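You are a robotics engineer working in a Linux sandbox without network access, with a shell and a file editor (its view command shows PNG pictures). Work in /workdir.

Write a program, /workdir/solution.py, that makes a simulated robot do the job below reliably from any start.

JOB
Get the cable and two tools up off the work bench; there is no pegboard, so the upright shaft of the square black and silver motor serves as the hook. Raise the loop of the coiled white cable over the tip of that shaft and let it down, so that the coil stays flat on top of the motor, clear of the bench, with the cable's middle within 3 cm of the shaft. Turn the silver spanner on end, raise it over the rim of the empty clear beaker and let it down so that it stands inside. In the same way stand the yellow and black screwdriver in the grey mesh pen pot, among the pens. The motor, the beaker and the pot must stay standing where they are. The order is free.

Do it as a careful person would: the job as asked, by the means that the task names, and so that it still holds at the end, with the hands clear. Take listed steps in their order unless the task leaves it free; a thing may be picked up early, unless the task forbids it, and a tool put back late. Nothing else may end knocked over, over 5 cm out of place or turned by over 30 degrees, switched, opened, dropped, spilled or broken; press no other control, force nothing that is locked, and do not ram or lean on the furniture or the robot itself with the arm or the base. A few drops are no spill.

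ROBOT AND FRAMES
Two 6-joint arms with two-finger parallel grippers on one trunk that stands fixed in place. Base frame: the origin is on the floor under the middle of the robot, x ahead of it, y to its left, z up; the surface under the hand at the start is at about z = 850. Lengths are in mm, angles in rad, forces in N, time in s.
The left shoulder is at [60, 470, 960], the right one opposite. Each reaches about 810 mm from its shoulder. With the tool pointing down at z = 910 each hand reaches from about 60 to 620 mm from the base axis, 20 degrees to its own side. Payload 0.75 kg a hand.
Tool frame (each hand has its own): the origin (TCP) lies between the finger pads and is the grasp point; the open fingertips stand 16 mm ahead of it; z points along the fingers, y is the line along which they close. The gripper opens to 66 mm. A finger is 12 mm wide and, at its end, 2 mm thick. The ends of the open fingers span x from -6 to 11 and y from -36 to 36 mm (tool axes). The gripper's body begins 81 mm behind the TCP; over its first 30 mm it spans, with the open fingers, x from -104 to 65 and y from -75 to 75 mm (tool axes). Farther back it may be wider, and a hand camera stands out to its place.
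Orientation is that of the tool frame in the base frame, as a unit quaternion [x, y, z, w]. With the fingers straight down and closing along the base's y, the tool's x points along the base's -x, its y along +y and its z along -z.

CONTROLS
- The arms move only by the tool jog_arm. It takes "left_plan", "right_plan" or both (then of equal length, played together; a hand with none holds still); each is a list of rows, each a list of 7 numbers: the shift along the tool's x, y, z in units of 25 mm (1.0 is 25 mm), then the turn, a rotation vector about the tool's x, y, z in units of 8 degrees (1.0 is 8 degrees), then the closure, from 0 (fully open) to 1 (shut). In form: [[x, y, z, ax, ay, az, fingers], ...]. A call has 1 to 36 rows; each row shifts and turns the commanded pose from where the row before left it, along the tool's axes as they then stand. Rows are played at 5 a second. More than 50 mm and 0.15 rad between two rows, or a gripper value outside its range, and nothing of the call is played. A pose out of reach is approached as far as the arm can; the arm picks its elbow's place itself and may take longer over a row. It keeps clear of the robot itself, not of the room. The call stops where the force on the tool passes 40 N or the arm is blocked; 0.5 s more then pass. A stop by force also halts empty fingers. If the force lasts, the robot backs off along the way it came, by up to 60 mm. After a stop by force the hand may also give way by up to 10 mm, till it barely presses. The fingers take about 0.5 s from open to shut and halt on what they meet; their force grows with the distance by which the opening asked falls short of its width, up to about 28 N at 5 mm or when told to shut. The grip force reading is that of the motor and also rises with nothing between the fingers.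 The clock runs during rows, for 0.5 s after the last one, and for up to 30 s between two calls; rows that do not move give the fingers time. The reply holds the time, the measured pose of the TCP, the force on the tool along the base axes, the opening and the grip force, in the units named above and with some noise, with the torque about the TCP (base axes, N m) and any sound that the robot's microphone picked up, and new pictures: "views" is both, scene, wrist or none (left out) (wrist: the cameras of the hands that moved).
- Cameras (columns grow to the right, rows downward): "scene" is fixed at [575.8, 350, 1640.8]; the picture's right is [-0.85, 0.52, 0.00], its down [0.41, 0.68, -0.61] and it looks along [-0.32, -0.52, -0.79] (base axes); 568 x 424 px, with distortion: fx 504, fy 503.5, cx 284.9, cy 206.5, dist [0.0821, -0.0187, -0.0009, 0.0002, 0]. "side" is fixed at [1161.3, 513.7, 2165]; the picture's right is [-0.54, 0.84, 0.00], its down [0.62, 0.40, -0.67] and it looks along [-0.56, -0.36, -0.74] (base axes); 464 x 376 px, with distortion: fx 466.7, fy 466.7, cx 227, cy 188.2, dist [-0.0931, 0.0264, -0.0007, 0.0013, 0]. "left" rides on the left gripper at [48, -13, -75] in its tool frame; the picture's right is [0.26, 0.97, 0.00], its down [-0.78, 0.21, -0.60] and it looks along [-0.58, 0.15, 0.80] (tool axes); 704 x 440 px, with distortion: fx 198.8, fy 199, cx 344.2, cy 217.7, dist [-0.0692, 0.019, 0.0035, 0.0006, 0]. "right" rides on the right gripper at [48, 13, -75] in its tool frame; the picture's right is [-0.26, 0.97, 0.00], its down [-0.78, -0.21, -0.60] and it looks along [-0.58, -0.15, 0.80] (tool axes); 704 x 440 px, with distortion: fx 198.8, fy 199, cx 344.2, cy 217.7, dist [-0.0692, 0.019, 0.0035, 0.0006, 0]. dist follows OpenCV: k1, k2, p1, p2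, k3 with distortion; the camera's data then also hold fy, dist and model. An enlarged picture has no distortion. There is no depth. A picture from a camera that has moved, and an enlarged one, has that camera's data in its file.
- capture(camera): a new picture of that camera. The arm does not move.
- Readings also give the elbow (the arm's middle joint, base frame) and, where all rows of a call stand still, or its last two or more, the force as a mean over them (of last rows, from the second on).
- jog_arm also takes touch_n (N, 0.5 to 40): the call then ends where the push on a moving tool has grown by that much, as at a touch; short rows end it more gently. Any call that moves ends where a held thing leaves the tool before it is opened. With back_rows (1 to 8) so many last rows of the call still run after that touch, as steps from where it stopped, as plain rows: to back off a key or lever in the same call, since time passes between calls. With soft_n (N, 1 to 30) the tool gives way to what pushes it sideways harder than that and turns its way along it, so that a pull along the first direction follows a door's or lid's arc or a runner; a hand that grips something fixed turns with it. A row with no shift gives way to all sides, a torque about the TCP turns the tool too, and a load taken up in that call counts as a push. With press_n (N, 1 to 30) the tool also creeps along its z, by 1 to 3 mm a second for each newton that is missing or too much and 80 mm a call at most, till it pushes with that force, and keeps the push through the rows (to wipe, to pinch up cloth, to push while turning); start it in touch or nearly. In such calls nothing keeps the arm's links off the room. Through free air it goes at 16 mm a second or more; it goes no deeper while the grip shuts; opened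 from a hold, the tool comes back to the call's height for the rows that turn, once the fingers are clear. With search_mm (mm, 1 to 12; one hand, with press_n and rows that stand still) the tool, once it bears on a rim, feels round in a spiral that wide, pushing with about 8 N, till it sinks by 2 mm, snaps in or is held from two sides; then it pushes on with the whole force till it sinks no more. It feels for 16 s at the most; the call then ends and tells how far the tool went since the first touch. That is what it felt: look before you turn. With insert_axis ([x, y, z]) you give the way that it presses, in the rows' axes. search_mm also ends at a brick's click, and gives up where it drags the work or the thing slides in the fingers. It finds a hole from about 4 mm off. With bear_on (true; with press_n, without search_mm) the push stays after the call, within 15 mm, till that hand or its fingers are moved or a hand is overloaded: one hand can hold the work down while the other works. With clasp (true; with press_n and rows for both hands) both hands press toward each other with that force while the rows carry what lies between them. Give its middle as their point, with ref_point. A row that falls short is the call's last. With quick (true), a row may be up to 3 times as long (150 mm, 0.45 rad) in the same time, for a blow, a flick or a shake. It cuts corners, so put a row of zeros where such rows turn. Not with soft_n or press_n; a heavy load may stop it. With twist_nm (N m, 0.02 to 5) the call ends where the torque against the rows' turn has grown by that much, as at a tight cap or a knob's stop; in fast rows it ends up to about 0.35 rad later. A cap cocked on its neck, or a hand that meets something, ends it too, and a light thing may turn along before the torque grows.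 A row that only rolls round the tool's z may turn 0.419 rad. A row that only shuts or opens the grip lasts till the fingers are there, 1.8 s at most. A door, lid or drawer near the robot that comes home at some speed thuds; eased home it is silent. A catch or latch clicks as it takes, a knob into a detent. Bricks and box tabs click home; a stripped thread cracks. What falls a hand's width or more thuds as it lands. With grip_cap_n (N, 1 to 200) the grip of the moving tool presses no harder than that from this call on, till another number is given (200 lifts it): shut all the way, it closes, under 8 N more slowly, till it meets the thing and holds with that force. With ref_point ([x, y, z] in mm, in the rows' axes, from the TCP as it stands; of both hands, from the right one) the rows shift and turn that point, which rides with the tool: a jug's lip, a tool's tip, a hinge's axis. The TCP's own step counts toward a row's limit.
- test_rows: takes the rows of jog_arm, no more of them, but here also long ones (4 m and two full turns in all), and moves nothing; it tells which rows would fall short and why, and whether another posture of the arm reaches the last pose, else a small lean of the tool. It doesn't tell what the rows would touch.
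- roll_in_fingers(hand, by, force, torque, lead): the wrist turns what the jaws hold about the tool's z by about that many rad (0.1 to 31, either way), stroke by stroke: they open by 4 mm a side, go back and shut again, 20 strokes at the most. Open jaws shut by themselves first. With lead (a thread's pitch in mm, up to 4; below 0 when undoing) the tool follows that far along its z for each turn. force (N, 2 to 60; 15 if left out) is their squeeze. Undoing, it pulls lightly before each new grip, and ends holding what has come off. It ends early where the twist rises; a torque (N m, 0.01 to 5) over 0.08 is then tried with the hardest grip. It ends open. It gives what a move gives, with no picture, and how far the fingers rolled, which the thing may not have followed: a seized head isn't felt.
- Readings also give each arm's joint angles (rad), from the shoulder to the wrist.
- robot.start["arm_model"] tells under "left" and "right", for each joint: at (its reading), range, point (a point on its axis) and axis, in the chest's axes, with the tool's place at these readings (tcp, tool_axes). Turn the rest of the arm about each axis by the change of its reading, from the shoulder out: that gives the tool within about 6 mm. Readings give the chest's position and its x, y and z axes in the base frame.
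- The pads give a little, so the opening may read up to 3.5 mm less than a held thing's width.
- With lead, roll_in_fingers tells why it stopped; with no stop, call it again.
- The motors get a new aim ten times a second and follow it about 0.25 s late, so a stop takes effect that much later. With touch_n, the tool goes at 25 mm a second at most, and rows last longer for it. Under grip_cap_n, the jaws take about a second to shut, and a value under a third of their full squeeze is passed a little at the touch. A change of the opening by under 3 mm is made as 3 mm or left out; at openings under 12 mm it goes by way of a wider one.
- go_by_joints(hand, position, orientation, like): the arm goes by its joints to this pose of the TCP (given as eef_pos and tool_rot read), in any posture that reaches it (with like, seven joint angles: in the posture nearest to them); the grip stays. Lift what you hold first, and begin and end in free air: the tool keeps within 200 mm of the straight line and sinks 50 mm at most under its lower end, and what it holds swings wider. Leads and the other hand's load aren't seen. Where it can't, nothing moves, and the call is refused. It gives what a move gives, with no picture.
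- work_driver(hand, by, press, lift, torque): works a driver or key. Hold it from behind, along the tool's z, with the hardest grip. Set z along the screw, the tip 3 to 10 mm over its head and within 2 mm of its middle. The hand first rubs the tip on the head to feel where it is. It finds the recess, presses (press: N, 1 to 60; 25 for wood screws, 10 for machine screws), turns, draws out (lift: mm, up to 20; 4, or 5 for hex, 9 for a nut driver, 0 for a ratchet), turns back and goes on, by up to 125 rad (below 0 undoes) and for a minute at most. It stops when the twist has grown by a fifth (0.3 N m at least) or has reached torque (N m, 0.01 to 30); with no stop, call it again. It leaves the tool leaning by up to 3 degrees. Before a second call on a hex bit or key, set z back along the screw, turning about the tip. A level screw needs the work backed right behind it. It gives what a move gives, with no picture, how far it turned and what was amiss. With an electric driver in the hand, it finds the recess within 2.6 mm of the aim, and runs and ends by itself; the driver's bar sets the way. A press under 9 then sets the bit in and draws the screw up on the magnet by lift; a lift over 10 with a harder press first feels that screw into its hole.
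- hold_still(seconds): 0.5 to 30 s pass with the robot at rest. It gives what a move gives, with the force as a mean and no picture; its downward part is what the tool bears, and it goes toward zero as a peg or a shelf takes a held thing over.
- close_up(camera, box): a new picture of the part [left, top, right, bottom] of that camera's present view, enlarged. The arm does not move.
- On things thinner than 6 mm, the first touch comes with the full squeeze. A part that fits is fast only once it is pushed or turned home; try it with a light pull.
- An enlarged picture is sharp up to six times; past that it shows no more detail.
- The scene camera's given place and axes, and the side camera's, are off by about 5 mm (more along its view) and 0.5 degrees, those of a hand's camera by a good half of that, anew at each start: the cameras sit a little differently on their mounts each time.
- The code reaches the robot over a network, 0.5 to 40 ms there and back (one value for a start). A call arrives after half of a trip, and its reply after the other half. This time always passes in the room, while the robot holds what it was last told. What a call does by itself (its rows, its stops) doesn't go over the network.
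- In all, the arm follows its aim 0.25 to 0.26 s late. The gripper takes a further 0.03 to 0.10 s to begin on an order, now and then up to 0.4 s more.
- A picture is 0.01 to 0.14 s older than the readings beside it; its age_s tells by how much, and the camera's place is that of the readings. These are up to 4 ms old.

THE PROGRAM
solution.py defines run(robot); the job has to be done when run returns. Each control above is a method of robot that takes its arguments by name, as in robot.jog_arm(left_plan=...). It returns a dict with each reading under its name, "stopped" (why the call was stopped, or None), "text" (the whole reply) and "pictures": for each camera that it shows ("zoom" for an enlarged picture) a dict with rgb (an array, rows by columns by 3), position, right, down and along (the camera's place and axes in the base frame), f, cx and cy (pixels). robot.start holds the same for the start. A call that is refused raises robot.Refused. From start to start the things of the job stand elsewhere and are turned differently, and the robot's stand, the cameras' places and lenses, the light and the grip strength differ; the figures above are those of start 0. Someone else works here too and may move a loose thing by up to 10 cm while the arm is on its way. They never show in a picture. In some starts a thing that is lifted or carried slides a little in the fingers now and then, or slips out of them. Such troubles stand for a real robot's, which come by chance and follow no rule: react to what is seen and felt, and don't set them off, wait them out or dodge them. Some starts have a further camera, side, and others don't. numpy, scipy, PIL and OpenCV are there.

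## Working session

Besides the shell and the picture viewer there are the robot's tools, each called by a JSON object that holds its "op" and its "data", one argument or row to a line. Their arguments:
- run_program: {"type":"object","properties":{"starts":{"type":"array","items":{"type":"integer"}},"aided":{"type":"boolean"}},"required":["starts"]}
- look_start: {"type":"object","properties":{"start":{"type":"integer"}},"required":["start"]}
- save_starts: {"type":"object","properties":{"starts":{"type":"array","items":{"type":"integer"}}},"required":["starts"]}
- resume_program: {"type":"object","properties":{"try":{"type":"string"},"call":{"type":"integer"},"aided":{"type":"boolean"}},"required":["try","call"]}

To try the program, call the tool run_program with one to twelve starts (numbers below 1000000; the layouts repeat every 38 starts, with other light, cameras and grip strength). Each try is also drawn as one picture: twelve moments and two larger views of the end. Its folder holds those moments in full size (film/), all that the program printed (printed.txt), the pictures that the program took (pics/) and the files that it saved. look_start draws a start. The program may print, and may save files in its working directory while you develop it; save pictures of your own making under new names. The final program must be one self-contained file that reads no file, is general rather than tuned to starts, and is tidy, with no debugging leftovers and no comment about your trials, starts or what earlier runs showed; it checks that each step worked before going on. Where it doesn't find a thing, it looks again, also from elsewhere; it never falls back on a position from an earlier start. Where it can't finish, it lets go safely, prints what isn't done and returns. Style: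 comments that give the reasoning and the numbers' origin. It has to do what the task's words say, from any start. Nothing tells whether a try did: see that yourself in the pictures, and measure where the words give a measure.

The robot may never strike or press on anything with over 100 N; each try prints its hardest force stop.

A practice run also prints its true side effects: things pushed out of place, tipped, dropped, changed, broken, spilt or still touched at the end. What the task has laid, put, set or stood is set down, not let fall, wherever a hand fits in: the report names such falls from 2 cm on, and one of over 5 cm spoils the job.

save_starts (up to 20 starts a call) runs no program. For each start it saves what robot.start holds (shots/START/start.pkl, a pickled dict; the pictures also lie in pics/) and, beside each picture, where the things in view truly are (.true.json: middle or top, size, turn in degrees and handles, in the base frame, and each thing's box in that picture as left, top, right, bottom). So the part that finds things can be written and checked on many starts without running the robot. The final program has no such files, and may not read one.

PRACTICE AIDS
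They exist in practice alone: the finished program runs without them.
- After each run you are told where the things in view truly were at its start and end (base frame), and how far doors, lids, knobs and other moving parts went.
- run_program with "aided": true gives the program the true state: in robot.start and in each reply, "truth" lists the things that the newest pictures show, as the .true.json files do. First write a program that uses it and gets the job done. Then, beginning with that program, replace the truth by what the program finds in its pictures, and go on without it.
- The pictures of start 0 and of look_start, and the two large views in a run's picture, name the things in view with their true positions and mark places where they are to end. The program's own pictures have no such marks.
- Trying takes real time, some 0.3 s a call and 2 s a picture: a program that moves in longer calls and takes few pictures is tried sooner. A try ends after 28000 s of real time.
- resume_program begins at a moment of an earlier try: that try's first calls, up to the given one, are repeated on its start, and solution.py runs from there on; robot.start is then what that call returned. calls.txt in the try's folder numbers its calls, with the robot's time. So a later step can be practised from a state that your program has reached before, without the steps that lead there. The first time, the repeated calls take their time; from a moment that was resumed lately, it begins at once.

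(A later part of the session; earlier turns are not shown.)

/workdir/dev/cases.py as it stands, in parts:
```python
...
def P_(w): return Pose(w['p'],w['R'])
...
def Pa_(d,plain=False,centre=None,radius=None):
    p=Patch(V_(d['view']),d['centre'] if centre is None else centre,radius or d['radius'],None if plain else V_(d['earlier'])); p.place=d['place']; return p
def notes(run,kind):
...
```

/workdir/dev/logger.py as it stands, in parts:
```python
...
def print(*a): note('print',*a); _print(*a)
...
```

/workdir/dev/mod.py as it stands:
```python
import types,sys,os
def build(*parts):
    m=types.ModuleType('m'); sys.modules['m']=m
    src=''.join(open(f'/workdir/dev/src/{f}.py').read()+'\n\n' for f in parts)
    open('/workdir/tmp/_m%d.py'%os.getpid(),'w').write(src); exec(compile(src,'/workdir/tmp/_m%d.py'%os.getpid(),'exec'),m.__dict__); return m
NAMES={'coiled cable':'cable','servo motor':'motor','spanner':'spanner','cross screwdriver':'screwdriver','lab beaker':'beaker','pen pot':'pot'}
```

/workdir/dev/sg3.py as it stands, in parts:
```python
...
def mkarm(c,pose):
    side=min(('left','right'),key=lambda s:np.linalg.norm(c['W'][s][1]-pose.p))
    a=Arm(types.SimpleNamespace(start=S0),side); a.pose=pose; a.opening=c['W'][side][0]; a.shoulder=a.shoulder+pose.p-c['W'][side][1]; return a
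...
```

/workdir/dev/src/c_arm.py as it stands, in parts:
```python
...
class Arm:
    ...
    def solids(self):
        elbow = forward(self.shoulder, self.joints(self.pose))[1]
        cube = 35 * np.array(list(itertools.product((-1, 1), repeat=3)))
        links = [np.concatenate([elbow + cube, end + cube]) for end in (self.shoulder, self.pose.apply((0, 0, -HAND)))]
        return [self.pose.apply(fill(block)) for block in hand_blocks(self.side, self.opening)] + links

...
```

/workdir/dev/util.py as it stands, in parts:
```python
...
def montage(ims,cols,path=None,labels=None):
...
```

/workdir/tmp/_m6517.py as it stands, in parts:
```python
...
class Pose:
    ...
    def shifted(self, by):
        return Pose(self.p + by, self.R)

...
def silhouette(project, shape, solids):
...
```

```bash
cd /workdir/dev; cat logger.py; cat lg.py; cat sv.py; cat fin.py; cat pens.py; cat rel3.py; cat ed.py; ls ../; ls ../tries 2>/dev/null | tail -30
```

```text
import pickle as _pickle, time as _time, traceback as _tb
_SCENE_ONLY=False
_LOG=[]
_Patch=Patch
class Patch(_Patch):
    def __init__(s,view,centre,radius,earlier=None):
        _Patch.__init__(s,view,centre,radius,earlier); s.src=(view,centre.copy(),radius,earlier)
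def _view(v):
    if v is None: return None
    if not hasattr(v,'packed'): v.packed=dict(vars(v),rgb=cv2.imencode('.png',v.rgb)[1],clear=cv2.imencode('.png',v.clear)[1])
    return v.packed
def _plain(w):
    if isinstance(w,Patch): return dict(view=_view(w.src[0]),centre=w.src[1],radius=w.src[2],earlier=_view(w.src[3]),place=w.place.copy())
    if isinstance(w,Pose): return dict(p=w.p.copy(),R=w.R.copy())
    if isinstance(w,(list,tuple)): return [_plain(x) for x in w]
    return w
def note(*words): _LOG.append(dict(name='note',words=_plain(words)))
class _Logged:
    def __init__(s,robot):
        s.r=robot; s.n=0; s.start=dict(robot.start); s.Refused=robot.Refused
        s.keep('start',{},robot.start)
        if _SCENE_ONLY: s.start['pictures']={k:v for k,v in s.start['pictures'].items() if k!='side'}
        s.start.pop('truth',None)
    def keep(s,name,kw,R):
        d={k:v for k,v in R.items() if k not in('pictures',)}
        d['pictures']={c:{k:(v if k!='rgb' else cv2.imencode('.png',v)[1]) for k,v in p.items()} for c,p in R['pictures'].items()}
        _LOG.append(dict(n=s.n,name=name,kw=kw,R=d,wall=_time.time()))
    def __getattr__(s,name):
        def f(**kw):
            R=getattr(s.r,name)(**kw); s.n+=1; s.keep(name,kw,R); return R
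        return f
_print=print
def print(*a): note('print',*a); _print(*a)
def run(robot):
    try: Job(_Logged(robot)).do()
    except Exception: print(_tb.format_exc())
    finally: _pickle.dump(_LOG,open('log.pkl','wb'))
import pickle, numpy as np, cv2, sys
from util import *
from mod import NAMES
np.set_printoptions(suppress=True,precision=1,linewidth=220)
def loadlog(run):
    L=pickle.load(open(f'/workdir/runs/{run}/log.pkl','rb'))
    for e in L:
        if 'R' not in e: continue
        for c,p in e['R']['pictures'].items():
            p['rgb']=cv2.imdecode(p['rgb'],cv2.IMREAD_COLOR)
            for k in('position','right','down','along'): p[k]=np.array(p[k],float)
    return L
def fm(w):
    if isinstance(w,dict) and 'view' in w: return 'P'
    if isinstance(w,dict):
        R=w['R']; x=R[:,0]
        return '<%s az%d el%d>'%(' '.join('%.0f'%v for v in w['p']),np.degrees(np.arctan2(x[1],x[0])),np.degrees(np.arcsin(np.clip(x[2],-1,1))))
    if isinstance(w,list): return '['+' '.join(fm(x) for x in w)+']'
    if isinstance(w,(float,np.floating)): return '%.2f'%w
    return str(w)
def dump(run,a=0,b=10**6,locate=False,calls=True):
    n=0; T={}
    for e in loadlog(run):
        n=e.get('n',n)
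        if 'R' in e:
            for t in e['R'].get('truth',[]):
                if t['name'] in NAMES and 'centre' in t: T[NAMES[t['name']]]=t
        if not a<=n<=b: continue
        if e['name']=='note':
            w=e['words']
            if w[0]=='locate' and not locate: continue
            t=T.get(w[1]) if isinstance(w[1],str) else None
            print('     #',' '.join(fm(x) for x in w),'' if t is None else ' TRUE %s %d'%(np.array(t['centre']).round().astype(int),t['yaw']))
        elif not calls: continue
        elif e['name']=='jog_arm':
            s='left' if 'left_plan' in e['kw'] else 'right'; P=np.array(e['kw'][s+'_plan']); R=e['R']
            print(n,'t%.0f'%R['time'],s[0],len(P),'P' if 'press_n' in e['kw'] else '','d%.0f'%np.linalg.norm(P[:,:3].sum(0)*25),'c%.2f'%P[-1,6],np.array(R[s+'_eef_pos']),'w',R[s+'_gripper_width'],'F',np.array(R[s+'_contact_force']),(R['stopped'] or '')[:70])
        else: print(n,e['name'],*e['kw'].values())
if __name__=='__main__':
    a=sys.argv[2:]; dump(sys.argv[1],*map(int,a[:2]),locate='l' in a,calls='q' not in a)
from cases import *
ims=[];lab=[]
for a in sys.argv[1:]:
    r,ns=a.split(':'); ns=list(map(int,ns.split(',')))
    for kind in('sight','in place'):
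      for c in notes(r,kind):
        if c['n'] not in ns: continue
        w=c['w']
        for d in (w[8] if kind=='sight' else [w[7]]):
            P=Pa_(d); pose=P_(w[6] if kind=='sight' else w[5]); im=overlay(P,(RAISED if kind=='sight' else STOOD)[w[1]],pose,2,(7,))
            n=2*P.half+1; m=cv2.resize((P.clear==0).astype(np.uint8),None,fx=2,fy=2)>0; m=np.hstack([m,m]); im[m]=im[m]//2+np.array([0,0,70],np.uint8)
            u,v=(pix(P,pose.p)*2).astype(int); h=170; u=np.clip(u,h,2*n-h); v=np.clip(v,h,2*n-h)
            ims.append(np.hstack([im[v-h:v+h,u-h:u+h],im[v-h:v+h,2*n+u-h:2*n+u+h]])); lab.append('%s %d'%(r,c['n']))
montage(ims,2,'../tmp/a.png',lab)
from lg import *
import glob
for f in sorted(glob.glob(f'/workdir/runs/{sys.argv[1]}*/log.pkl')):
    L=[e for e in pickle.load(open(f,'rb')) if 'R' in e]; T={};T0={}
    for e in L:
        for t in e['R'].get('truth',[]):
            if t['name'] in NAMES and 'centre' in t: T[NAMES[t['name']]]=t; T0.setdefault(NAMES[t['name']],t)
    d=lambda a,b: np.array(T[a]['centre'])-T[b]['centre']
    m=lambda a: np.linalg.norm(np.array(T[a]['centre'])-T0[a]['centre'])
    a=T['screwdriver']; x=np.array(a['handles'][0])-a['centre']
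    print('%-14s'%f.split('/')[-2],'calls %3d t%4d'%(len(L),max(e['R'].get('time',0) for e in L)),' '.join('%s r%2.0f z%3.0f t%3d |'%(a[:2],np.hypot(*d(a,b)[:2]),T[a]['centre'][2]-850,T[a]['tilt']) for a,b in(('cable','motor'),('spanner','beaker'),('screwdriver','pot'))),'lean %2.0f'%np.degrees(np.arctan2(np.hypot(*x[:2]),x[2])),'foot',a['foot_top_z'][0]-850,'moved %.0f %.0f %.0f'%(m('motor'),m('beaker'),m('pot')))
from lg import *
import glob
for f in sorted(x for p in sys.argv[1].split(',') for x in glob.glob(f'/workdir/runs/{p}*/log.pkl')):
    L=[e for e in pickle.load(open(f,'rb')) if 'R' in e]; P=[]; T={}
    for e in L:
        p=[t for t in e['R'].get('truth',[]) if t['name']=='ballpoint pen']
        for t in e['R'].get('truth',[]):
            if t['name'] in NAMES and 'centre' in t: T[NAMES[t['name']]]=t
        if len(p)==3 or (p and not P): P=p
    a=T['screwdriver']; x=np.array(a['handles'][0])-a['centre']
    print('%-12s'%f.split('/')[-2],'lean %2.0f'%np.degrees(np.arctan2(np.hypot(*x[:2]),x[2])),[(t['tilt'],int(t['centre'][2]-850)) for t in P])
from lg import *
import glob
from scipy.spatial.transform import Rotation as Rot
unit=lambda v:v/np.linalg.norm(v)
for f in sorted(x for p in sys.argv[1].split(',') for x in glob.glob(f'/workdir/runs/{p}*/log.pkl')):
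    L=pickle.load(open(f,'rb')); T={}; on=False; print(f); ax=None
    def st():
        a=T['screwdriver']; c=np.array(a['centre'])-np.array(T['pot']['centre'])*(1,1,0)-(0,0,850); x=unit(np.array(a['centre'])-a['handles'][0])
        z=unit(-ax+(ax@x)*x); t=np.radians(a['tilt']); zh=unit(z*(1,1,0)); z2=zh*np.sin(t)+np.array([0,0,np.cos(t)])
        if a['tilt']>70: x=unit(x-(x@z2)*z2); z=z2
        c=c-3.5*z; x=unit(x-.078*z); tip=c+102*x; rim=c+x*(97-c[2])/x[2]; lean=(rim-tip)[:2]; ang=lambda v:np.degrees(np.arctan2(v[1],v[0]))
        return 'tip r%2.0f z%2.0f rim r%2.0f lean %2.0f dir %4.0f'%(np.hypot(*tip[:2]),tip[2],np.hypot(*rim[:2]),np.degrees(np.arccos(-x[2])),(ang(lean)-ang(rim)+180)%360-180)
    k=[i for i,e in enumerate(L) if e['name']=='note' and e['words'][0]=='lowered' and e['words'][1]=='screwdriver'][-1]; ax=L[k]['words'][3]['R'][:,2]
    for i,e in enumerate(L):
        got=False
        for t in e.get('R',{}).get('truth',[]):
            if t['name'] in NAMES and 'centre' in t: T[NAMES[t['name']]]=t; got|=NAMES[t['name']]=='screwdriver'
        if i>k-int(sys.argv[2]) and e['name']=='jog_arm':
            s='left' if 'left_plan' in e['kw'] else 'right'; P=np.array(e['kw'][s+'_plan']); R=e['R']; M=Rot.from_quat(R[s+'_tool_rot']).as_matrix()
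            print('  ',e['n'],len(P),'P' if 'press_n' in e['kw'] else ' ','cmd',(M@P[:,:3].sum(0)*25).round(),np.array(R[s+'_eef_pos']),'zel %.1f'%np.degrees(np.arcsin(M[2,2])),'F',np.array(R[s+'_contact_force']),got and st())
            if P[-1,6]<1: break
def sub(f,a,b,n=1):
    s=open(f'/workdir/dev/src/{f}.py').read(); assert s.count(a)>=1,(f,a); open(f'/workdir/dev/src/{f}.py','w').write(s.replace(a,b) if n==0 else s.replace(a,b,n))
def between(f,a,b,new):
    s=open(f'/workdir/dev/src/{f}.py').read(); i=s.index(a); j=s.index(b,i) if b else len(s); open(f'/workdir/dev/src/{f}.py','w').write(s[:i]+new+s[j:])
__pycache__
dev
pics
runs
shots
solution.py
start0
tmp
```

```bash
cd /workdir/dev; python fin.py 014; python fin.py 015; python lg.py 015_start30 50 130; python sv.py 015_start30:60,63,76,83,95; cat cases.py; cat sg3.py
```

```text
014_start0     calls 155 t 262 ca r13 z 77 t  0 | sp r20 z 79 t 58 | sc r30 z 99 t104 | lean 18 foot -5.0 moved 0 1 7
014_start11    calls 148 t 250 ca r10 z 77 t  0 | sp r20 z 80 t 58 | sc r33 z106 t 83 | lean  9 foot 2.0 moved 4 0 4
014_start13    calls 137 t 235 ca r 6 z 77 t  0 | sp r21 z 80 t 60 | sc r33 z 99 t107 | lean 17 foot -4.0 moved 75 0 5
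014_start15    calls 128 t 229 ca r11 z 77 t  0 | sp r19 z 79 t 57 | sc r32 z 99 t103 | lean 18 foot -5.0 moved 0 1 7
014_start25    calls 138 t 240 ca r16 z 77 t  0 | sp r17 z 79 t 57 | sc r34 z 99 t103 | lean 18 foot -5.0 moved 0 1 1
014_start31    calls 147 t 241 ca r 7 z 77 t  0 | sp r20 z 80 t 58 | sc r33 z106 t 83 | lean 11 foot 1.0 moved 0 1 1
014_start37    calls 150 t 255 ca r11 z 77 t  0 | sp r21 z 80 t 58 | sc r25 z 94 t104 | lean 25 foot -8.0 moved 0 1 7
014_start4     calls 144 t 239 ca r 5 z 77 t  0 | sp r20 z 79 t 57 | sc r38 z 99 t129 | lean 40 foot 9.0 moved 3 1 1
014_start6     calls 172 t 294 ca r 9 z 77 t  0 | sp r21 z 80 t 58 | sc r33 z105 t 83 | lean 12 foot 1.0 moved 1 0 1
014_start7     calls 149 t 254 ca r10 z 77 t  0 | sp r22 z 80 t 58 | sc r24 z 94 t 93 | lean 26 foot -5.0 moved 0 0 0
015_start16    calls 140 t 241 ca r 8 z 77 t  0 | sp r18 z 79 t 58 | sc r31 z106 t 83 | lean  9 foot 2.0 moved 1 1 3
015_start17    calls 119 t 211 ca r 6 z 77 t  0 | sp r20 z 80 t 61 | sc r33 z106 t 85 | lean 10 foot 1.0 moved 0 1 0
015_start19    calls 122 t 235 ca r11 z 77 t  0 | sp r19 z 80 t 58 | sc r37 z 99 t122 | lean 41 foot 8.0 moved 0 1 1
015_start20    calls 129 t 228 ca r14 z 77 t  0 | sp r21 z 80 t 58 | sc r34 z 99 t102 | lean 17 foot -5.0 moved 0 0 13
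015_start23    calls 138 t 255 ca r23 z 77 t  0 | sp r18 z 80 t 58 | sc r31 z100 t 96 | lean 18 foot -4.0 moved 0 0 0
015_start28    calls 123 t 219 ca r13 z 77 t  0 | sp r18 z 80 t 58 | sc r19 z 93 t 81 | lean 32 foot -4.0 moved 0 0 19
015_start29    calls 125 t 239 ca r 9 z 77 t  0 | sp r21 z 79 t 58 | sc r20 z 97 t100 | lean 22 foot -5.0 moved 0 4 2
015_start30    calls 141 t 262 ca r 7 z 77 t  0 | sp r61 z  4 t179 | sc r25 z 94 t113 | lean 23 foot -7.0 moved 1 25 13
015_start33    calls 146 t 256 ca r11 z 77 t  0 | sp r20 z 79 t 58 | sc r22 z 93 t101 | lean 27 foot -8.0 moved 0 1 4
015_start35    calls 117 t 222 ca r18 z 77 t  0 | sp r19 z 79 t 58 | sc r34 z 99 t106 | lean 17 foot -5.0 moved 0 0 0
50 capture right
     # hover spanner 0.47 0.68 <350 -322 854 az7 el0> <348 -318 854 az7 el0> P <302 -328 921 az8 el10>  TRUE [ 350 -302  854] -176
51 t83 r 3  d35 c0.36 [ 297.9 -307.3  886.8] w 42.3 F [ 0.3 -0.8  6.9] 
52 t86 r 16 P d0 c0.36 [ 297.9 -307.1  869.9] w 42.3 F [1.7 0.6 7.7] 
53 t88 r 6 P d0 c0.36 [ 298.5 -306.8  867. ] w 42.4 F [-2.2 -1.5  6.6] 
54 t90 r 6 P d0 c0.36 [ 298.4 -306.9  867.1] w 42.1 F [-1.2 -0.7  2.8] 
     # down spanner 0.47 <301 -328 867 az7 el9> <302 -329 867 az7 el10>  TRUE [ 350 -302  854] -176
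55 capture right
     # hover spanner 0.40 0.59 <350 -322 854 az7 el0> <346 -320 854 az8 el0> P <302 -329 867 az7 el10>  TRUE [ 350 -302  854] -176
56 t93 r 6 P d0 c1.00 [ 299.  -306.8  867. ] w 16.7 F [-0.5 -2.5  7.9] 
     # shut spanner 16.70 <307 -331 867 az7 el10>  TRUE [ 351 -303  854] -174
57 t95 r 11  d130 c1.00 [ 295.3 -309.4  983.5] w 16.2 F [  2.1   0.8 -10.3] 
58 t103 r 36  d181 c1.00 [ 349.6 -401.  1176.6] w 16.2 F [-5.3  3.9 -6.8] 
59 t106 r 13  d92 c1.00 [ 415.6 -436.  1124.8] w 16.0 F [-8.2  5.3 -3.9] 
60 close_up scene [36, 7, 223, 240]
     # hand spanner 0.54 [  8 -16   0] 1 [P] False <416 -436 1125 az-119 el-69>  TRUE [ 436 -402 1083] -117
     # sight spanner 0.72 0.92 1 <425 -449 1074 az-118 el-79> <433 -442 1059 az-118 el-78> <411 -448 850 az0 el0> [P] False <424 -452 1125 az-119 el-69>  TRUE [ 436 -402 1083] -117
61 t108 r 2  d18 c1.00 [ 407.2 -432.  1130.5] w 16.0 F [11.8 -7.   2.2] 
62 t108 r 1  d8 c1.00 [ 401.8 -429.4 1133.6] w 16.0 F [11.4 -7.7  1.5] 
63 close_up scene [36, 7, 223, 240]
     # hand spanner 0.48 [4 4 0] 1 [P] False <410 -445 1134 az-121 el-69>  TRUE [ 422 -395 1092] -117
     # sight spanner 0.69 0.88 1 <423 -431 1068 az-122 el-78> <419 -435 1068 az-123 el-78> <411 -448 850 az0 el0> [P] False <414 -441 1134 az-121 el-69>  TRUE [ 422 -395 1092] -117
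64 t110 r 1  d2 c1.00 [ 399.9 -427.9 1133.4] w 16.0 F [10.  -5.4 -0.2] 
65 t113 r 16 P d0 c1.00 [ 396.1 -425.3 1110.6] w 16.0 F [ 1.6 -3.   4.7] 
66 t114 r 1  d5 c1.00 [ 398.7 -426.  1107.6] w 16.0 F [-8.9  4.9 -3.6] 
67 t118 r 16 P d0 c1.00 [ 400.1 -426.7 1081.8] w 16.0 F [ 0.9 -0.9  5.7] 
68 t122 r 16 P d0 c1.00 [ 400.3 -426.9 1053.4] w 16.0 F [ 0.9 -0.2  5.1] 
69 t125 r 16 P d0 c1.00 [ 401.7 -427.  1025.9] w 16.0 F [-0.6 -1.7  5.5] 
70 t129 r 16 P d0 c1.00 [ 401.3 -426.3  999.2] w 16.0 F [-0.2 -1.7  6.2] 
71 t131 r 6 P d0 c1.00 [ 401.8 -426.5  990.7] w 16.0 F [-1.3 -1.7  5.8] 
72 t133 r 6 P d0 c1.00 [ 401.8 -426.4  981.6] w 16.0 F [-0.3 -1.7  5.8] 
73 t134 r 6 P d0 c1.00 [ 402.7 -426.6  972.8] w 16.0 F [-0.1 -1.1  7. ] 
     # lowered spanner -30.86 <413 -440 1004 az-119 el-68> <415 -439 973 az-118 el-69>  TRUE [ 423 -395  928] -119
74 t138 r 14  d161 c1.00 [ 403.7 -428.1 1119.4] w 16.0 F [ 3.3  0.1 -9.3] 
75 t138 r 1  d15 c1.00 [ 401.1 -429.1 1132.9] w 16.0 F [ 2.8  1.4 -8.8] 
76 close_up scene [36, 7, 223, 240]
     # hand spanner 0.46 [0 4 0] 1 [P] False <413 -441 1133 az-119 el-68>  TRUE [ 420 -396 1090] -117
     # sight spanner 0.73 0.90 1 <418 -432 1067 az-119 el-77> <421 -430 1066 az138 el-87> <411 -448 850 az0 el0> [P] False <413 -437 1133 az-119 el-68>  TRUE [ 420 -396 1090] -117
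77 t141 r 6  d13 c1.00 [ 398.4 -419.9 1145.9] w 16.0 F [-9.8  3.1 -6.5] 
78 t142 r 1  d12 c1.00 [ 404.1 -419.2 1136.6] w 16.0 F [-4.9 -0.2  1.7] 
79 close_up scene [36, 7, 223, 240]
     # hand spanner 0.45 [ 8 12  0] 1 [P] False <416 -427 1137 az-114 el-55>  TRUE [ 419 -396 1085] -121
     # sight spanner 0.65 0.88 1 <427 -422 1070 az-119 el-77> <426 -416 1064 az-121 el-78> <411 -448 850 az0 el0> [P] False <424 -415 1137 az-114 el-55>  TRUE [ 419 -396 1085] -121
80 t143 r 2  d20 c1.00 [ 397.5 -436.8 1137.8] w 16.0 F [-9.5  6.9 -6.4] 
81 close_up scene [36, 7, 223, 240]
     # hand spanner 0.39 [10 16  0] 1 [P] False <418 -433 1138 az-114 el-55>  TRUE [ 412 -414 1087] -121
     # sight spanner 0.70 0.88 1 <429 -417 1065 az-121 el-78> <422 -423 1070 az-117 el-63> <411 -448 850 az0 el0> [P] False <428 -417 1138 az-114 el-55>  TRUE [ 412 -414 1087] -121
82 t144 r 3  d15 c1.00 [ 394.5 -451.2 1139.3] w 16.0 F [-0.2  2.6  3.8] 
83 close_up scene [36, 7, 223, 240]
     # hand spanner 0.34 [0 0 0] 1 [P] False <424 -431 1139 az-113 el-63>  TRUE [ 413 -423 1092] -122
     # sight spanner 0.60 0.98 1 <424 -429 1071 az-117 el-71> <421 -435 1070 az-96 el-72> <411 -448 850 az0 el0> [P] False <424 -431 1139 az-113 el-63>  TRUE [ 413 -423 1092] -122
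84 t146 r 3  d9 c1.00 [ 395.9 -460.3 1136.8] w 16.0 F [1.4 0.8 3.6] 
85 t150 r 16 P d0 c1.00 [ 395.1 -460.4 1108. ] w 16.0 F [-0.5 -1.5  4.7] 
86 t153 r 16 P d0 c1.00 [ 396.  -460.5 1079.7] w 16.0 F [ 0.  -3.   6.5] 
87 t157 r 16 P d0 c1.00 [ 395.7 -460.2 1052.5] w 16.0 F [ 0.6 -0.8  5. ] 
88 t161 r 16 P d0 c1.00 [ 396.  -459.9 1025.8] w 15.8 F [ 0. -1.  6.] 
89 t165 r 16 P d0 c1.00 [ 396.6 -459.4 1003.7] w 15.7 F [ 0.9 -1.   5.4] 
90 t166 r 6 P d0 c1.00 [ 397.  -459.7  994.7] w 15.7 F [ 0.7 -0.6  6.4] 
91 t168 r 6 P d0 c1.00 [ 397.3 -459.4  985.8] w 0.0 F [-2.2  0.8 -0.4] stopped in row 6 (right hand): the held thing left the tool; the comma
     # print Setback: the right arm was stopped in row 6 (right hand): the held thing left the tool; the commanded pose is now the measured one. 
92 t170 r 3  d24 c1.00 [ 397.1 -459.4 1003.3] w 0.0 F [ 1.9 -0.3 -9.5] 
93 t175 r 25  d352 c1.00 [ 188.5 -301.4 1136. ] w 0.0 F [-2.7 -5.8 -6.1] 
94 close_up scene [29, 194, 244, 383]
     # in place cable scene 0.81 True <564 -199 926 az-91 el0> [ 563.8 -208.8  850. ] P <0 -31 13 az-32 el-23>  TRUE [ 557 -205  927] -91
95 close_up scene [36, 7, 223, 240]
     # in place spanner scene 0.78 True <384 -419 937 az-116 el-74> [ 411.  -447.5  850. ] P <64 4 27 az-4 el10>  TRUE [ 453 -466  854] -87
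96 capture scene
97 close_up scene [179, 68, 391, 401]
98 t184 l 25  d231 c0.06 [ 353.3  110.1 1029.6] w 62.0 F [-9.8 13.7 -4.7] 
99 t185 l 1  d5 c0.06 [ 355.4  106.3 1026.1] w 62.0 F [-9.2 13.5 -6.7] 
100 capture scene
101 capture left
     # lookout screwdriver True <382 102 865 az-9 el0> [[0.98 <383 92 865 az-7 el0>] [0.98 <377 92 865 az-7 el0>] [0.64 <388 94 865 az-9 el0>]] P <355 106 1026 az-9 el9>  TRUE [384 111 865] -10
102 t187 l 3  d58 c0.06 [315.2  97.3 977.6] w 62.0 F [ 10.2 -16.    3.5] 
103 t188 l 1  d11 c0.06 [311.4 101.7 985.5] w 62.0 F [  9.4 -14.4   3.6] 
104 t190 l 6  d69 c0.06 [311.2 101.1 931. ] w 62.0 F [ 0.9 -2.4  5.8] 
105 t190 l 2  d14 c0.06 [311.7 102.7 915. ] w 62.0 F [-3.9  5.9  0.4] 
106 capture left
     # hover screwdriver 0.68 0.59 <382 102 865 az-7 el0> <375 109 865 az-6 el0> P <311 113 915 az-7 el10>  TRUE [384 111 865] -10
107 t192 l 3  d29 c0.06 [306.8 105.3 887.8] w 62.0 F [ 2.9 -2.4  5.4] 
108 t196 l 16 P d0 c0.06 [306.3 105.5 869.7] w 61.7 F [0.3 0.5 7.7] 
109 t197 l 6 P d0 c0.06 [306.3 105.4 869.6] w 61.7 F [-1.1  0.7  8.5] 
     # down screwdriver 2.97 <312 110 867 az-6 el9> <313 109 870 az-6 el10>  TRUE [384 111 865] -10
110 capture left
     # hover screwdriver 0.43 0.38 <382 102 865 az-6 el0> <387 106 865 az-7 el0> P <313 109 867 az-6 el10>  TRUE [384 111 865] -10
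111 t200 l 6 P d0 c1.00 [305.8 104.8 868.9] w 31.6 F [-5.   6.7  6.2] 
     # shut screwdriver 31.60 <308 104 866 az-5 el10>  TRUE [384 106 865] -5
112 t203 l 11  d130 c1.00 [304.3 108.9 977.3] w 31.6 F [-0.4 -0.4 -8.9] 
113 t211 l 36  d400 c1.00 [ 307.7  194.3 1411.3] w 30.9 F [ -1.1   4.4 -12. ] 
114 t218 l 33  d347 c1.00 [ 439.7  -54.9 1200.5] w 30.9 F [-8.1 17.6 -8.3] 
115 t219 l 2  d16 c1.00 [ 440.7  -58.7 1188.7] w 30.9 F [ 1.  -0.9  3.7] 
116 close_up scene [179, 68, 391, 401]
     # hand screwdriver 0.60 [20 -6  0] 1 [P] False <441 -59 1189 az144 el-71>  TRUE [ 450  -45 1107] 88
     # sight screwdriver 0.80 0.88 1 <457 -60 1117 az122 el-85> <458 -54 1113 az56 el-83> <426 -35 850 az-5 el0> [P] False <461 -65 1189 az144 el-71>  TRUE [ 450  -45 1107] 88
117 t222 l 9  d11 c1.00 [ 425.4  -56.2 1182.7] w 30.9 F [ -8.6  21.9 -11.3] 
118 t226 l 16 P d0 c1.00 [ 428.   -61.3 1117. ] w 30.9 F [  9.4 -21.    4. ] 
119 t227 l 1  d6 c1.00 [ 426.8  -57.1 1113.4] w 30.9 F [  9.7 -22.8   2.4] 
120 t230 l 16 P d0 c1.00 [ 425.7  -54.1 1075.1] w 30.9 F [  5.1 -13.1   2.4] 
121 t234 l 16 P d0 c1.00 [ 424.9  -52.4 1043.6] w 30.9 F [ 0.5 -2.8  4.6] 
122 t237 l 12 P d0 c1.00 [ 425.   -52.8 1034.1] w 30.9 F [-0.7 -2.2  6.7] 
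123 t239 l 6 P d0 c1.00 [ 424.9  -52.9 1034. ] w 30.9 F [ 0.4 -1.   6.3] 
     # lowered screwdriver 3.07 <447 -61 1031 az156 el-66> <445 -59 1034 az160 el-69>  TRUE [432 -43 956] 127
124 close_up scene [179, 68, 391, 401]
     # sight screwdriver 0.45 0.88 1 <434 -56 955 az108 el-87> <430 -63 955 az-144 el-81> <426 -35 850 az-5 el0> [P] True <443 -61 1031 az160 el-69>  TRUE [432 -43 956] 127
125 t241 l 5  d55 c1.00 [ 425.1  -55.2 1051.1] w 30.9 F [-0.2  0.3 -9.9] 
126 t242 l 3  d11 c1.00 [ 431.7  -59.7 1070.5] w 30.9 F [-4.5  6.3 -1.7] 
127 t243 l 2  d20 c1.00 [ 435.6  -61.4 1060.6] w 30.9 F [-5.4  7.3  0.6] 
128 t244 l 1  d10 c1.00 [ 436.1  -62.3 1055. ] w 30.9 F [ 1.2 -3.   5.4] 
129 t248 l 16 P d0 c1.00 [ 436.3  -63.  1035.9] w 30.9 F [ 0.2 -3.6  4. ] 
130 t249 l 6 P d0 c1.00 [ 436.2  -63.1 1034.2] w 30.9 F [-3.2  6.6  4.4] 
import os; os.environ['OPENBLAS_NUM_THREADS']='1'
from lg import *
from mod import *
build('a_geom','b_see','c_arm','d_plan','e_job'); from m import *
import m as M_
from dbg import *
import glob
cv2.setNumThreads(1)
def P_(w): return Pose(w['p'],w['R'])
def V_(d):
    if d is None: return None
    v=View.__new__(View); v.__dict__.update(d); v.rgb=cv2.imdecode(d['rgb'],cv2.IMREAD_COLOR); v.clear=cv2.imdecode(d['clear'],0); return v
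def Pa_(d,plain=False,centre=None,radius=None):
    p=Patch(V_(d['view']),d['centre'] if centre is None else centre,radius or d['radius'],None if plain else V_(d['earlier'])); p.place=d['place']; return p
def notes(run,kind):
    f=f'/workdir/tmp/notes_{run}.pkl'
    if not os.path.exists(f):
        out=[]; T={}
        for e in pickle.load(open(f'/workdir/runs/{run}/log.pkl','rb')):
            if 'R' in e:
                n=e['n']
                for t in e['R'].get('truth',[]):
                    if t['name'] in NAMES and 'centre' in t: T[NAMES[t['name']]]=dict(t,n=n)
                if 'left_gripper_width' in e['R']: W={s:(e['R'][s+'_gripper_width'],np.array(e['R'][s+'_eef_pos']),np.array(e['R'][s+'_tool_rot'])) for s in('left','right')}
            elif e['words'][0]!='locate': out.append(dict(run=run,n=n,w=e['words'],T=dict(T),W=W))
        pickle.dump(out,open(f,'wb'))
    return [c for c in pickle.load(open(f,'rb')) if c['w'][0]==kind]
def runs(pat): return sorted((r.split('/')[-2] for p in pat.split(',') for r in glob.glob(f'/workdir/runs/{p}*/log.pkl')),key=lambda r:(r[:3],int(r.split('start')[1])))
def true_mid(c,name): return np.array(c['T'][name]['centre'])
def true_axis(c,name):
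    t=c['T'][name]
    if name=='screwdriver': return unit(np.array(t['centre'])-t['handles'][0])
from cases import *
import multiprocessing as mp, time, types
from util import load
S0=load(0)
def mkarm(c,pose):
    side=min(('left','right'),key=lambda s:np.linalg.norm(c['W'][s][1]-pose.p))
    a=Arm(types.SimpleNamespace(start=S0),side); a.pose=pose; a.opening=c['W'][side][0]; a.shoulder=a.shoulder+pose.p-c['W'][side][1]; return a
def cases(pat):
    out=[]
    for r in runs(pat):
        H={c['n']:c for c in notes(r,'hand')}; first={}; shuts=[c['n'] for c in notes(r,'shut')]
        for i,c in enumerate(notes(r,'sight')):
            if c['w'][1]=='cable': continue
            key=max(n for n in shuts if n<c['n']); first.setdefault(key,i); out.append((r,i,first[key]))
    return out
def one(a):
    r,i,i0,cams,fn,opt=a; A=notes(r,'sight'); c=A[i]; w=c['w']; name=w[1]; h=[x for x in notes(r,'hand') if x['n']==c['n']][0]['w']
    w0=A[i0]['w']; grip=P_(w0[10]).inverse()@P_(w0[5]); held=P_(w[10]).inverse()@P_(w[5]); rest=w[9]
    if name=='screwdriver' and r<'012': grip=grip@Pose(-3.5*UP,rot_y(.078))
    if len(w[8])!=len(h[5]) or max(cams)>=len(w[8]) or (len(cams)==1 and False): return None
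    tool=P_(h[7]); tilt=c['T'][name]['tilt']
    if [x for x in notes(r,'shut') if x['n']<c['n']][-1]['T'][name]['tilt']>90: tilt=180-tilt
    if len(cams)==1 and not rest:
        side=min(('left','right'),key=lambda s:np.linalg.norm(c['W'][s][1]-tool.p)); tool=Pose(np.array([*tool.p[:2],c['W'][side][1][2]]),tool.R)
    arm=mkarm(c,tool); two=len(cams)>1 and not rest
    hs,off=find_hand([Pa_(h[5][k]) for k in cams],arm.pose.p,arm.solids(),16*two); tool=tool.shifted(off)
    Ps=[Pa_(w[8][k]) for k in cams]; t0=time.time()
    s,seen=fn(Ps,name,tool,grip,held,two,rest,**opt); vis=sum(share(P,RAISED[name],seen) for P in Ps)
    e=(seen.p-w[7]['p']*(1,1,0))-(true_mid(c,name)-true_mid(c,TARGET[name])*(1,1,0)); ax=true_axis(c,name)
    if ax is not None: e=e+3.5*seen.R[:,2]; ax=unit(ax-0.078*seen.R[:,2])
    if ax is not None: d=102*(seen.R[:,0]-ax); ang=np.degrees(np.arccos(min(1,seen.R[:,0]@ax)))
    else:
        n=seen.R[:,2]; t=np.radians(tilt); da=t-np.arccos(n[2]); ang=np.degrees(abs(da))
        d=86*long_end(name,grip)*(seen.R[:,0]-turn(da*unit(np.cross(UP,n)))@seen.R[:,0])
    g=tool@grip; tp=np.degrees(np.arccos(min(1,g.R[:,0]@ax))) if ax is not None else abs(tilt-np.degrees(np.arccos(g.R[2,2])))
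    return dict(r=r,n=c['n'],name=name,rest=rest,cams=cams,s=s/max(vis,.4),e=np.hypot(*(e+d)[:2]),ec=np.hypot(*e[:2]),z=(e+d)[2],ang=ang,tp=tp,t=time.time()-t0,seen=seen,i=i,ev=e@seen.R,dv=d@seen.R,gv=None if ax is None else (g.R[:,0]-ax)@seen.R*102)
def old(Ps,name,tool,grip,held,two,rest): return find_held(Ps,name,tool,held,6*two)
def go(fn,opt={},pat='010,011',camsets=((0,),(1,),(0,1))):
    jobs=[(*x,cams,fn,opt) for x in cases(pat) for cams in camsets]
    with mp.Pool(2) as p: return [x for x in p.map(one,jobs) if x]
def summ(R):
    for name in LENGTH:
        print(name[:2],'  '.join('%s%d: n%d e %.0f/%.0f/%.0f c%.0f/%.0f a%.0f/%.0f'%('r' if rest else 'h',k,len(X),*np.percentile([x['e'] for x in X],(50,90,100)),*np.percentile([x['ec'] for x in X],(50,100)),*np.percentile([x['ang'] for x in X],(90,100))) for rest in (False,True) for k in (1,2) for X in [[x for x in R if x['name']==name and x['rest']==rest and len(x['cams'])==k]] if X))
def worst(R,lim=16): print(' | '.join('%s/%d%s %s%s s%.2f e%.0f z%.0f a%.0f tp%.0f'%(x['r'][9:],x['n'],'r'*x['rest'],x['name'][:2],''.join(map(str,x['cams'])),x['s'],x['e'],x['z'],x['ang'],x['tp']) for x in R if x['e']>lim))
if __name__=='__main__':
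    R=go(old); summ(R); worst(R); print(np.mean([x['t'] for x in R]))
    for name in LENGTH: print(name,'true pivots',sorted(round(x['tp']) for x in R if x['name']==name and x['cams']==(0,)))
```

View /workdir/tmp/a.png

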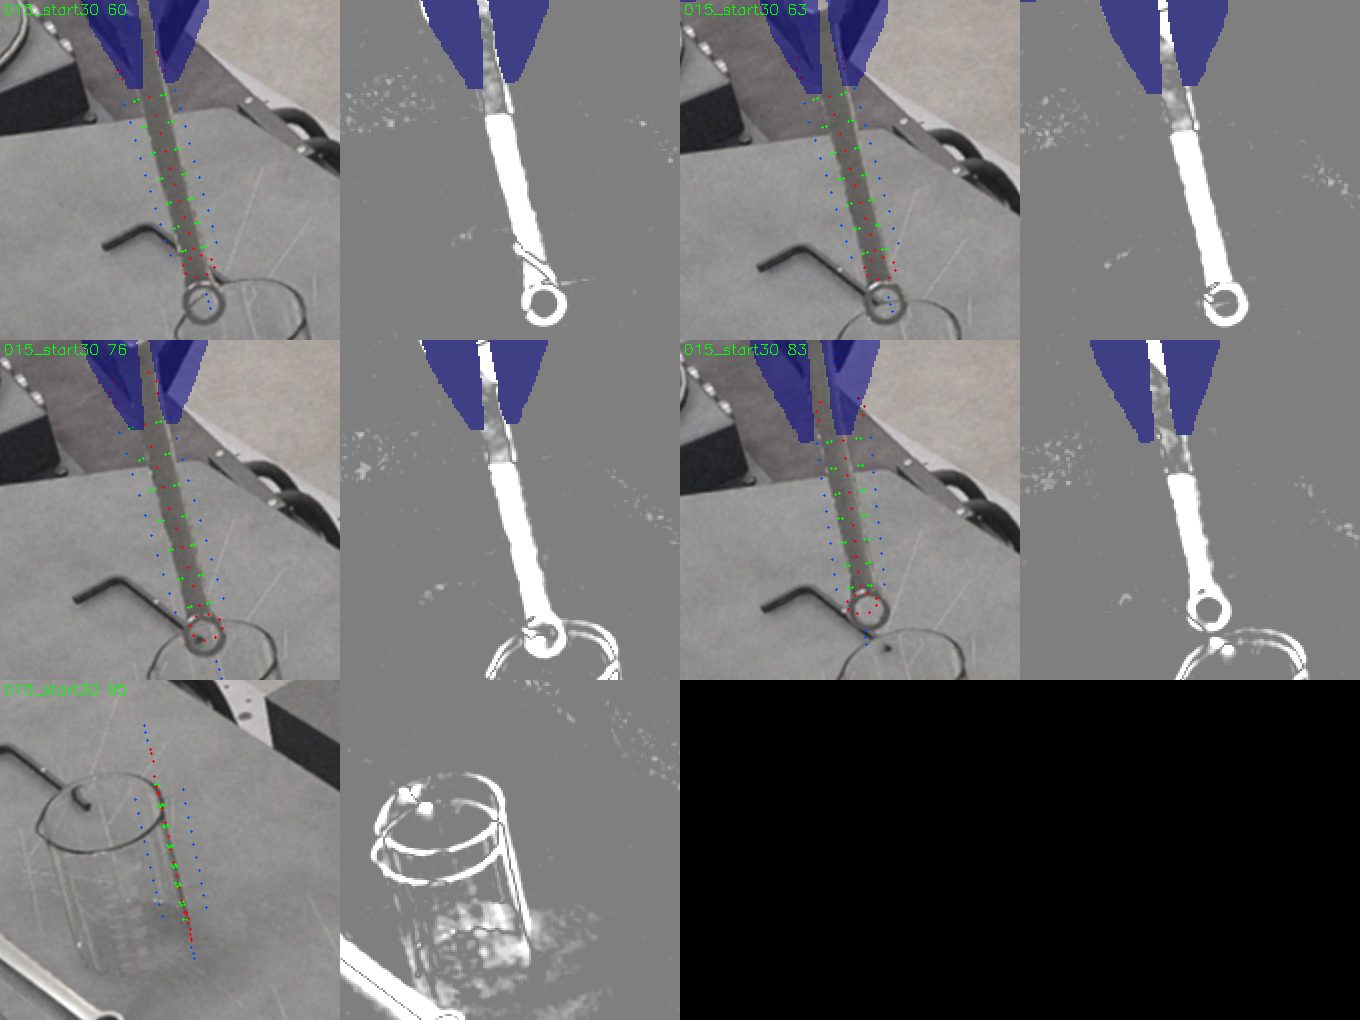

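```bash
cd /workdir/dev; cat dbg.py; cat > hv.py <<'E'
from cases import *
from sg3 import mkarm
ims=[];lab=[]
for a in sys.argv[1:]:
    r,ns=a.split(':'); ns=list(map(int,ns.split(',')))
    for c in notes(r,'hand'):
        if c['n'] not in ns: continue
        w=c['w']; print(c['n'],{k:np.array(t['centre']).round() for k,t in c['T'].items()})
        for d in w[5]:
            P=Pa_(d); print(P.place); arm=mkarm(c,P_(w[7]).shifted(w[3]))
            im=np.clip(np.exp(P.log)-12,0,255).astype(np.uint8); new=np.repeat((np.split(P.cues,8)[7]*255).astype(np.uint8)[...,None],3,2); new[P.clear==0]=(0,0,70)
            m=silhouette(P.project,P.clear.shape,arm.solids()[:5]); cs,_=cv2.findContours(m,cv2.RETR_LIST,cv2.CHAIN_APPROX_NONE)
            im=np.ascontiguousarray(im); new=np.ascontiguousarray(new)
            for x in(im,new): cv2.drawContours(x,cs,-1,(255,0,0),1)
            ims.append(cv2.resize(np.hstack([im,new]),(1240,620))); lab.append('%s %d'%(r,c['n']))
montage(ims,1,'../tmp/a.png',lab)
E
python hv.py 015_start30:60,83
```

```text
import numpy as np, cv2
from m import *
def pix(P,pts):
    d=(pts-P.place)@P.axes.T; return d[...,:2]/d[...,2:]*P.focal+P.half
def overlay(P,model,pose,k=3,cues_=(0,2,3)):
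    im=cv2.resize(np.clip((np.exp(P.log)-12)*1.2,0,255).astype(np.uint8),None,fx=k,fy=k,interpolation=cv2.INTER_CUBIC); 
    if model is not None:
        pts=pose.apply(model.points); t=model.tangents@pose.R.T; ac=unit(np.cross(t,pts-P.place)+1e-9); pts=pts+model.offsets[:,None]*ac+model.lifts[:,None]*np.cross(t,ac)
        for (u,v),c,w in zip(pix(P,pts),model.cues,model.weights):
            if c==1: continue
            col=(0,255,0) if c==0 else ((255,0,0) if w>0 else (0,80,255))
            cv2.circle(im,(int((u+.5)*k),int((v+.5)*k)),1,col,-1)
    n=2*P.half+1; out=[im]
    for c in cues_:
        f=P.cues[c*n:(c+1)*n]
        if c==0:
            g=P.cues[n:2*n]; x=cv2.cvtColor(np.dstack([(np.degrees(np.arctan2(g,f))%360)/2,np.full_like(f,255),255*np.hypot(f,g)]).astype(np.uint8),cv2.COLOR_HSV2RGB)
        else: x=np.dstack([((f+1)*127.5).astype(np.uint8)]*3)
        out.append(cv2.resize(x,None,fx=k,fy=k,interpolation=cv2.INTER_NEAREST))
    return np.hstack(out)
60 {'cable': array([ 557., -205.,  927.]), 'motor': array([ 559., -198.,  897.]), 'spanner': array([ 436., -402., 1083.]), 'screwdriver': array([384., 111., 865.]), 'pot': array([423., -24., 899.]), 'beaker': array([ 409., -429.,  897.])}
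[ 754.2  299.3 1564.6]
83 {'cable': array([ 557., -205.,  927.]), 'motor': array([ 559., -198.,  897.]), 'spanner': array([ 413., -423., 1092.]), 'screwdriver': array([384., 111., 865.]), 'pot': array([423., -24., 899.]), 'beaker': array([ 402., -437.,  897.])}
[ 754.2  299.3 1564.6]
```

View /workdir/tmp/a.png

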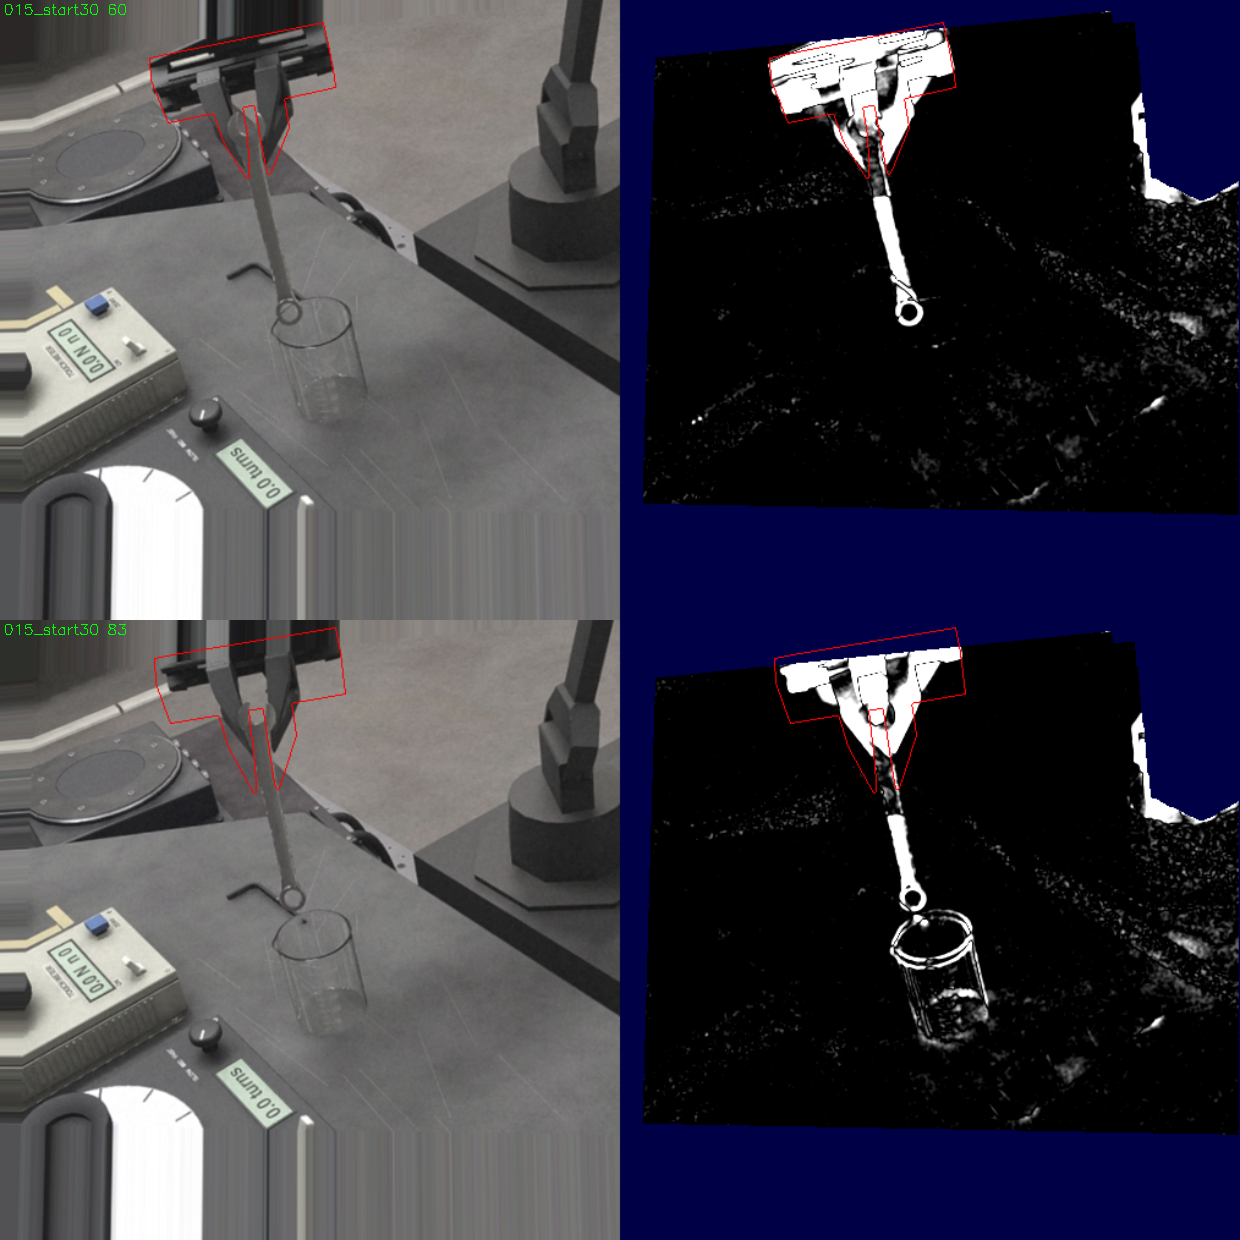

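```bash
cd /workdir/dev; python - <<'E'
from cases import *
for c in notes('015_start30','sight'):
    if c['w'][1]=='spanner': print(c['n'],c['T']['spanner']['tilt'],c['T']['spanner']['yaw'])
E
cat rel2.py; ls ../runs | sed 's/_.*//' | uniq -c | tr '\n' ' '; python pens.py 010,011,012,013,014,015
```

```text
60 121 -117.0
63 121 -117.0
76 119 -117.0
79 107 -121.0
81 106 -121.0
83 114 -122.0
from lg import *
import glob
unit=lambda v:v/np.linalg.norm(v)
for f in sorted(x for p in sys.argv[1].split(',') for x in glob.glob(f'/workdir/runs/{p}*/log.pkl')):
    L=pickle.load(open(f,'rb')); T={}; out=None; pens={}
    def st():
        a=T['screwdriver']; c=np.array(a['centre'])-np.array(T['pot']['centre'])*(1,1,0)-(0,0,850); x=unit(np.array(a['centre'])-a['handles'][0])
        z=unit(-ax+(ax@x)*x); t=np.radians(a['tilt']); zh=unit(z*(1,1,0)); z2=zh*np.sin(t)+np.array([0,0,np.cos(t)])
        if a['tilt']>70: x=unit(x-(x@z2)*z2); z=z2
        c=c-3.5*z; x=unit(x-.078*z); tip=c+102*x; rim=c+x*(97-c[2])/x[2]; lean=(rim-tip)[:2]; ang=lambda v:np.degrees(np.arctan2(v[1],v[0]))
        return 'tip r%2.0f z%2.0f rim r%2.0f lean %2.0f dir %4.0f'%(np.hypot(*tip[:2]),tip[2],np.hypot(*rim[:2]),np.degrees(np.arccos(-x[2])),(ang(lean)-ang(rim)+180)%360-180)
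    prev=None
    for e in L:
        if e['name']=='note' and e['words'][0]=='lowered' and e['words'][1]=='screwdriver': ax=e['words'][3]['R'][:,2]; out=[]
        if out==[] and e['name']=='jog_arm' and list(e['kw'].values())[0][-1][6]<1: out=[st()]
        for t in e.get('R',{}).get('truth',[]):
            if t['name'] in NAMES and 'centre' in t: T[NAMES[t['name']]]=t
    if out: print('%-12s'%f.split('/')[-2],out[0],' -> ',st())
      1 003       2 004       2 005       2 006       4 008      12 009       1 010      12 011       8 012       8 013      10 014      10 015 010_start2   lean 90 [(11, 74), (10, 74), (10, 74)]
011_start10  lean 48 [(11, 74), (21, 71), (22, 70)]
011_start12  lean 47 [(11, 73), (34, 64), (10, 74)]
011_start14  lean 13 [(10, 74), (10, 74), (11, 74)]
011_start2   lean 11 [(11, 74), (11, 74), (10, 74)]
011_start22  lean 40 [(3, 74), (10, 74), (10, 74)]
011_start26  lean 47 [(10, 74), (10, 74), (10, 74)]
011_start31  lean 47 [(10, 74), (33, 65), (10, 74)]
011_start32  lean 11 [(11, 74), (10, 74), (10, 74)]
011_start34  lean 47 [(11, 73), (10, 74), (33, 65)]
011_start36  lean 44 [(10, 74), (10, 74), (9, 74)]
011_start4   lean 47 [(11, 74), (34, 64), (10, 74)]
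011_start5   lean 47 [(9, 74), (10, 74), (10, 74)]
012_start10  lean 11 [(11, 74), (11, 74), (11, 74)]
012_start12  lean 48 [(10, 74), (9, 74), (10, 74)]
012_start22  lean 11 [(11, 74), (11, 74), (11, 74)]
012_start26  lean  8 [(11, 74), (11, 74), (11, 74)]
012_start31  lean 48 [(10, 74), (10, 74), (10, 74)]
012_start34  lean 14 [(9, 74), (11, 73), (10, 74)]
012_start4   lean 83 [(10, 74), (10, 74), (11, 74)]
012_start5   lean 47 [(10, 74), (10, 74), (10, 74)]
013_start0   lean 11 [(11, 74), (10, 74), (10, 74)]
013_start11  lean 40 [(11, 74), (10, 74), (10, 74)]
013_start15  lean 40 [(11, 74), (10, 74), (21, 71)]
013_start25  lean 40 [(11, 74), (9, 74), (20, 71)]
013_start31  lean 40 [(10, 74), (11, 74), (10, 74)]
013_start37  lean 39 [(10, 74), (10, 74), (28, 68)]
013_start4   lean 39 [(10, 74), (10, 74), (22, 71)]
013_start6   lean 37 [(11, 74), (10, 74), (28, 68)]
014_start0   lean 18 [(10, 74), (19, 71), (12, 73)]
014_start11  lean  9 [(11, 74), (10, 74), (11, 74)]
014_start13  lean 17 [(11, 74), (21, 71), (10, 74)]
014_start15  lean 18 [(11, 74), (13, 73), (11, 74)]
014_start25  lean 18 [(23, 70), (11, 74), (10, 74)]
014_start31  lean 11 [(11, 74), (11, 74), (11, 74)]
014_start37  lean 25 [(20, 71), (11, 73), (11, 74)]
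014_start4   lean 40 [(10, 74), (30, 67), (9, 74)]
014_start6   lean 12 [(11, 74), (11, 74), (11, 74)]
014_start7   lean 26 [(18, 72), (11, 73), (10, 74)]
015_start16  lean  9 [(11, 74), (10, 74), (11, 74)]
015_start17  lean 10 [(10, 74), (11, 74), (10, 74)]
015_start19  lean 41 [(34, 64), (32, 65), (20, 71)]
015_start20  lean 17 [(11, 74), (24, 70), (9, 74)]
015_start23  lean 18 [(20, 71), (9, 74), (11, 74)]
015_start28  lean 32 [(20, 71), (20, 71), (34, 64)]
015_start29  lean 22 [(28, 74), (11, 74), (9, 74)]
015_start30  lean 23 [(40, 78), (11, 74), (10, 74)]
015_start33  lean 27 [(11, 74), (34, 64), (10, 74)]
015_start35  lean 17 [(10, 74), (35, 64), (27, 68)]
```

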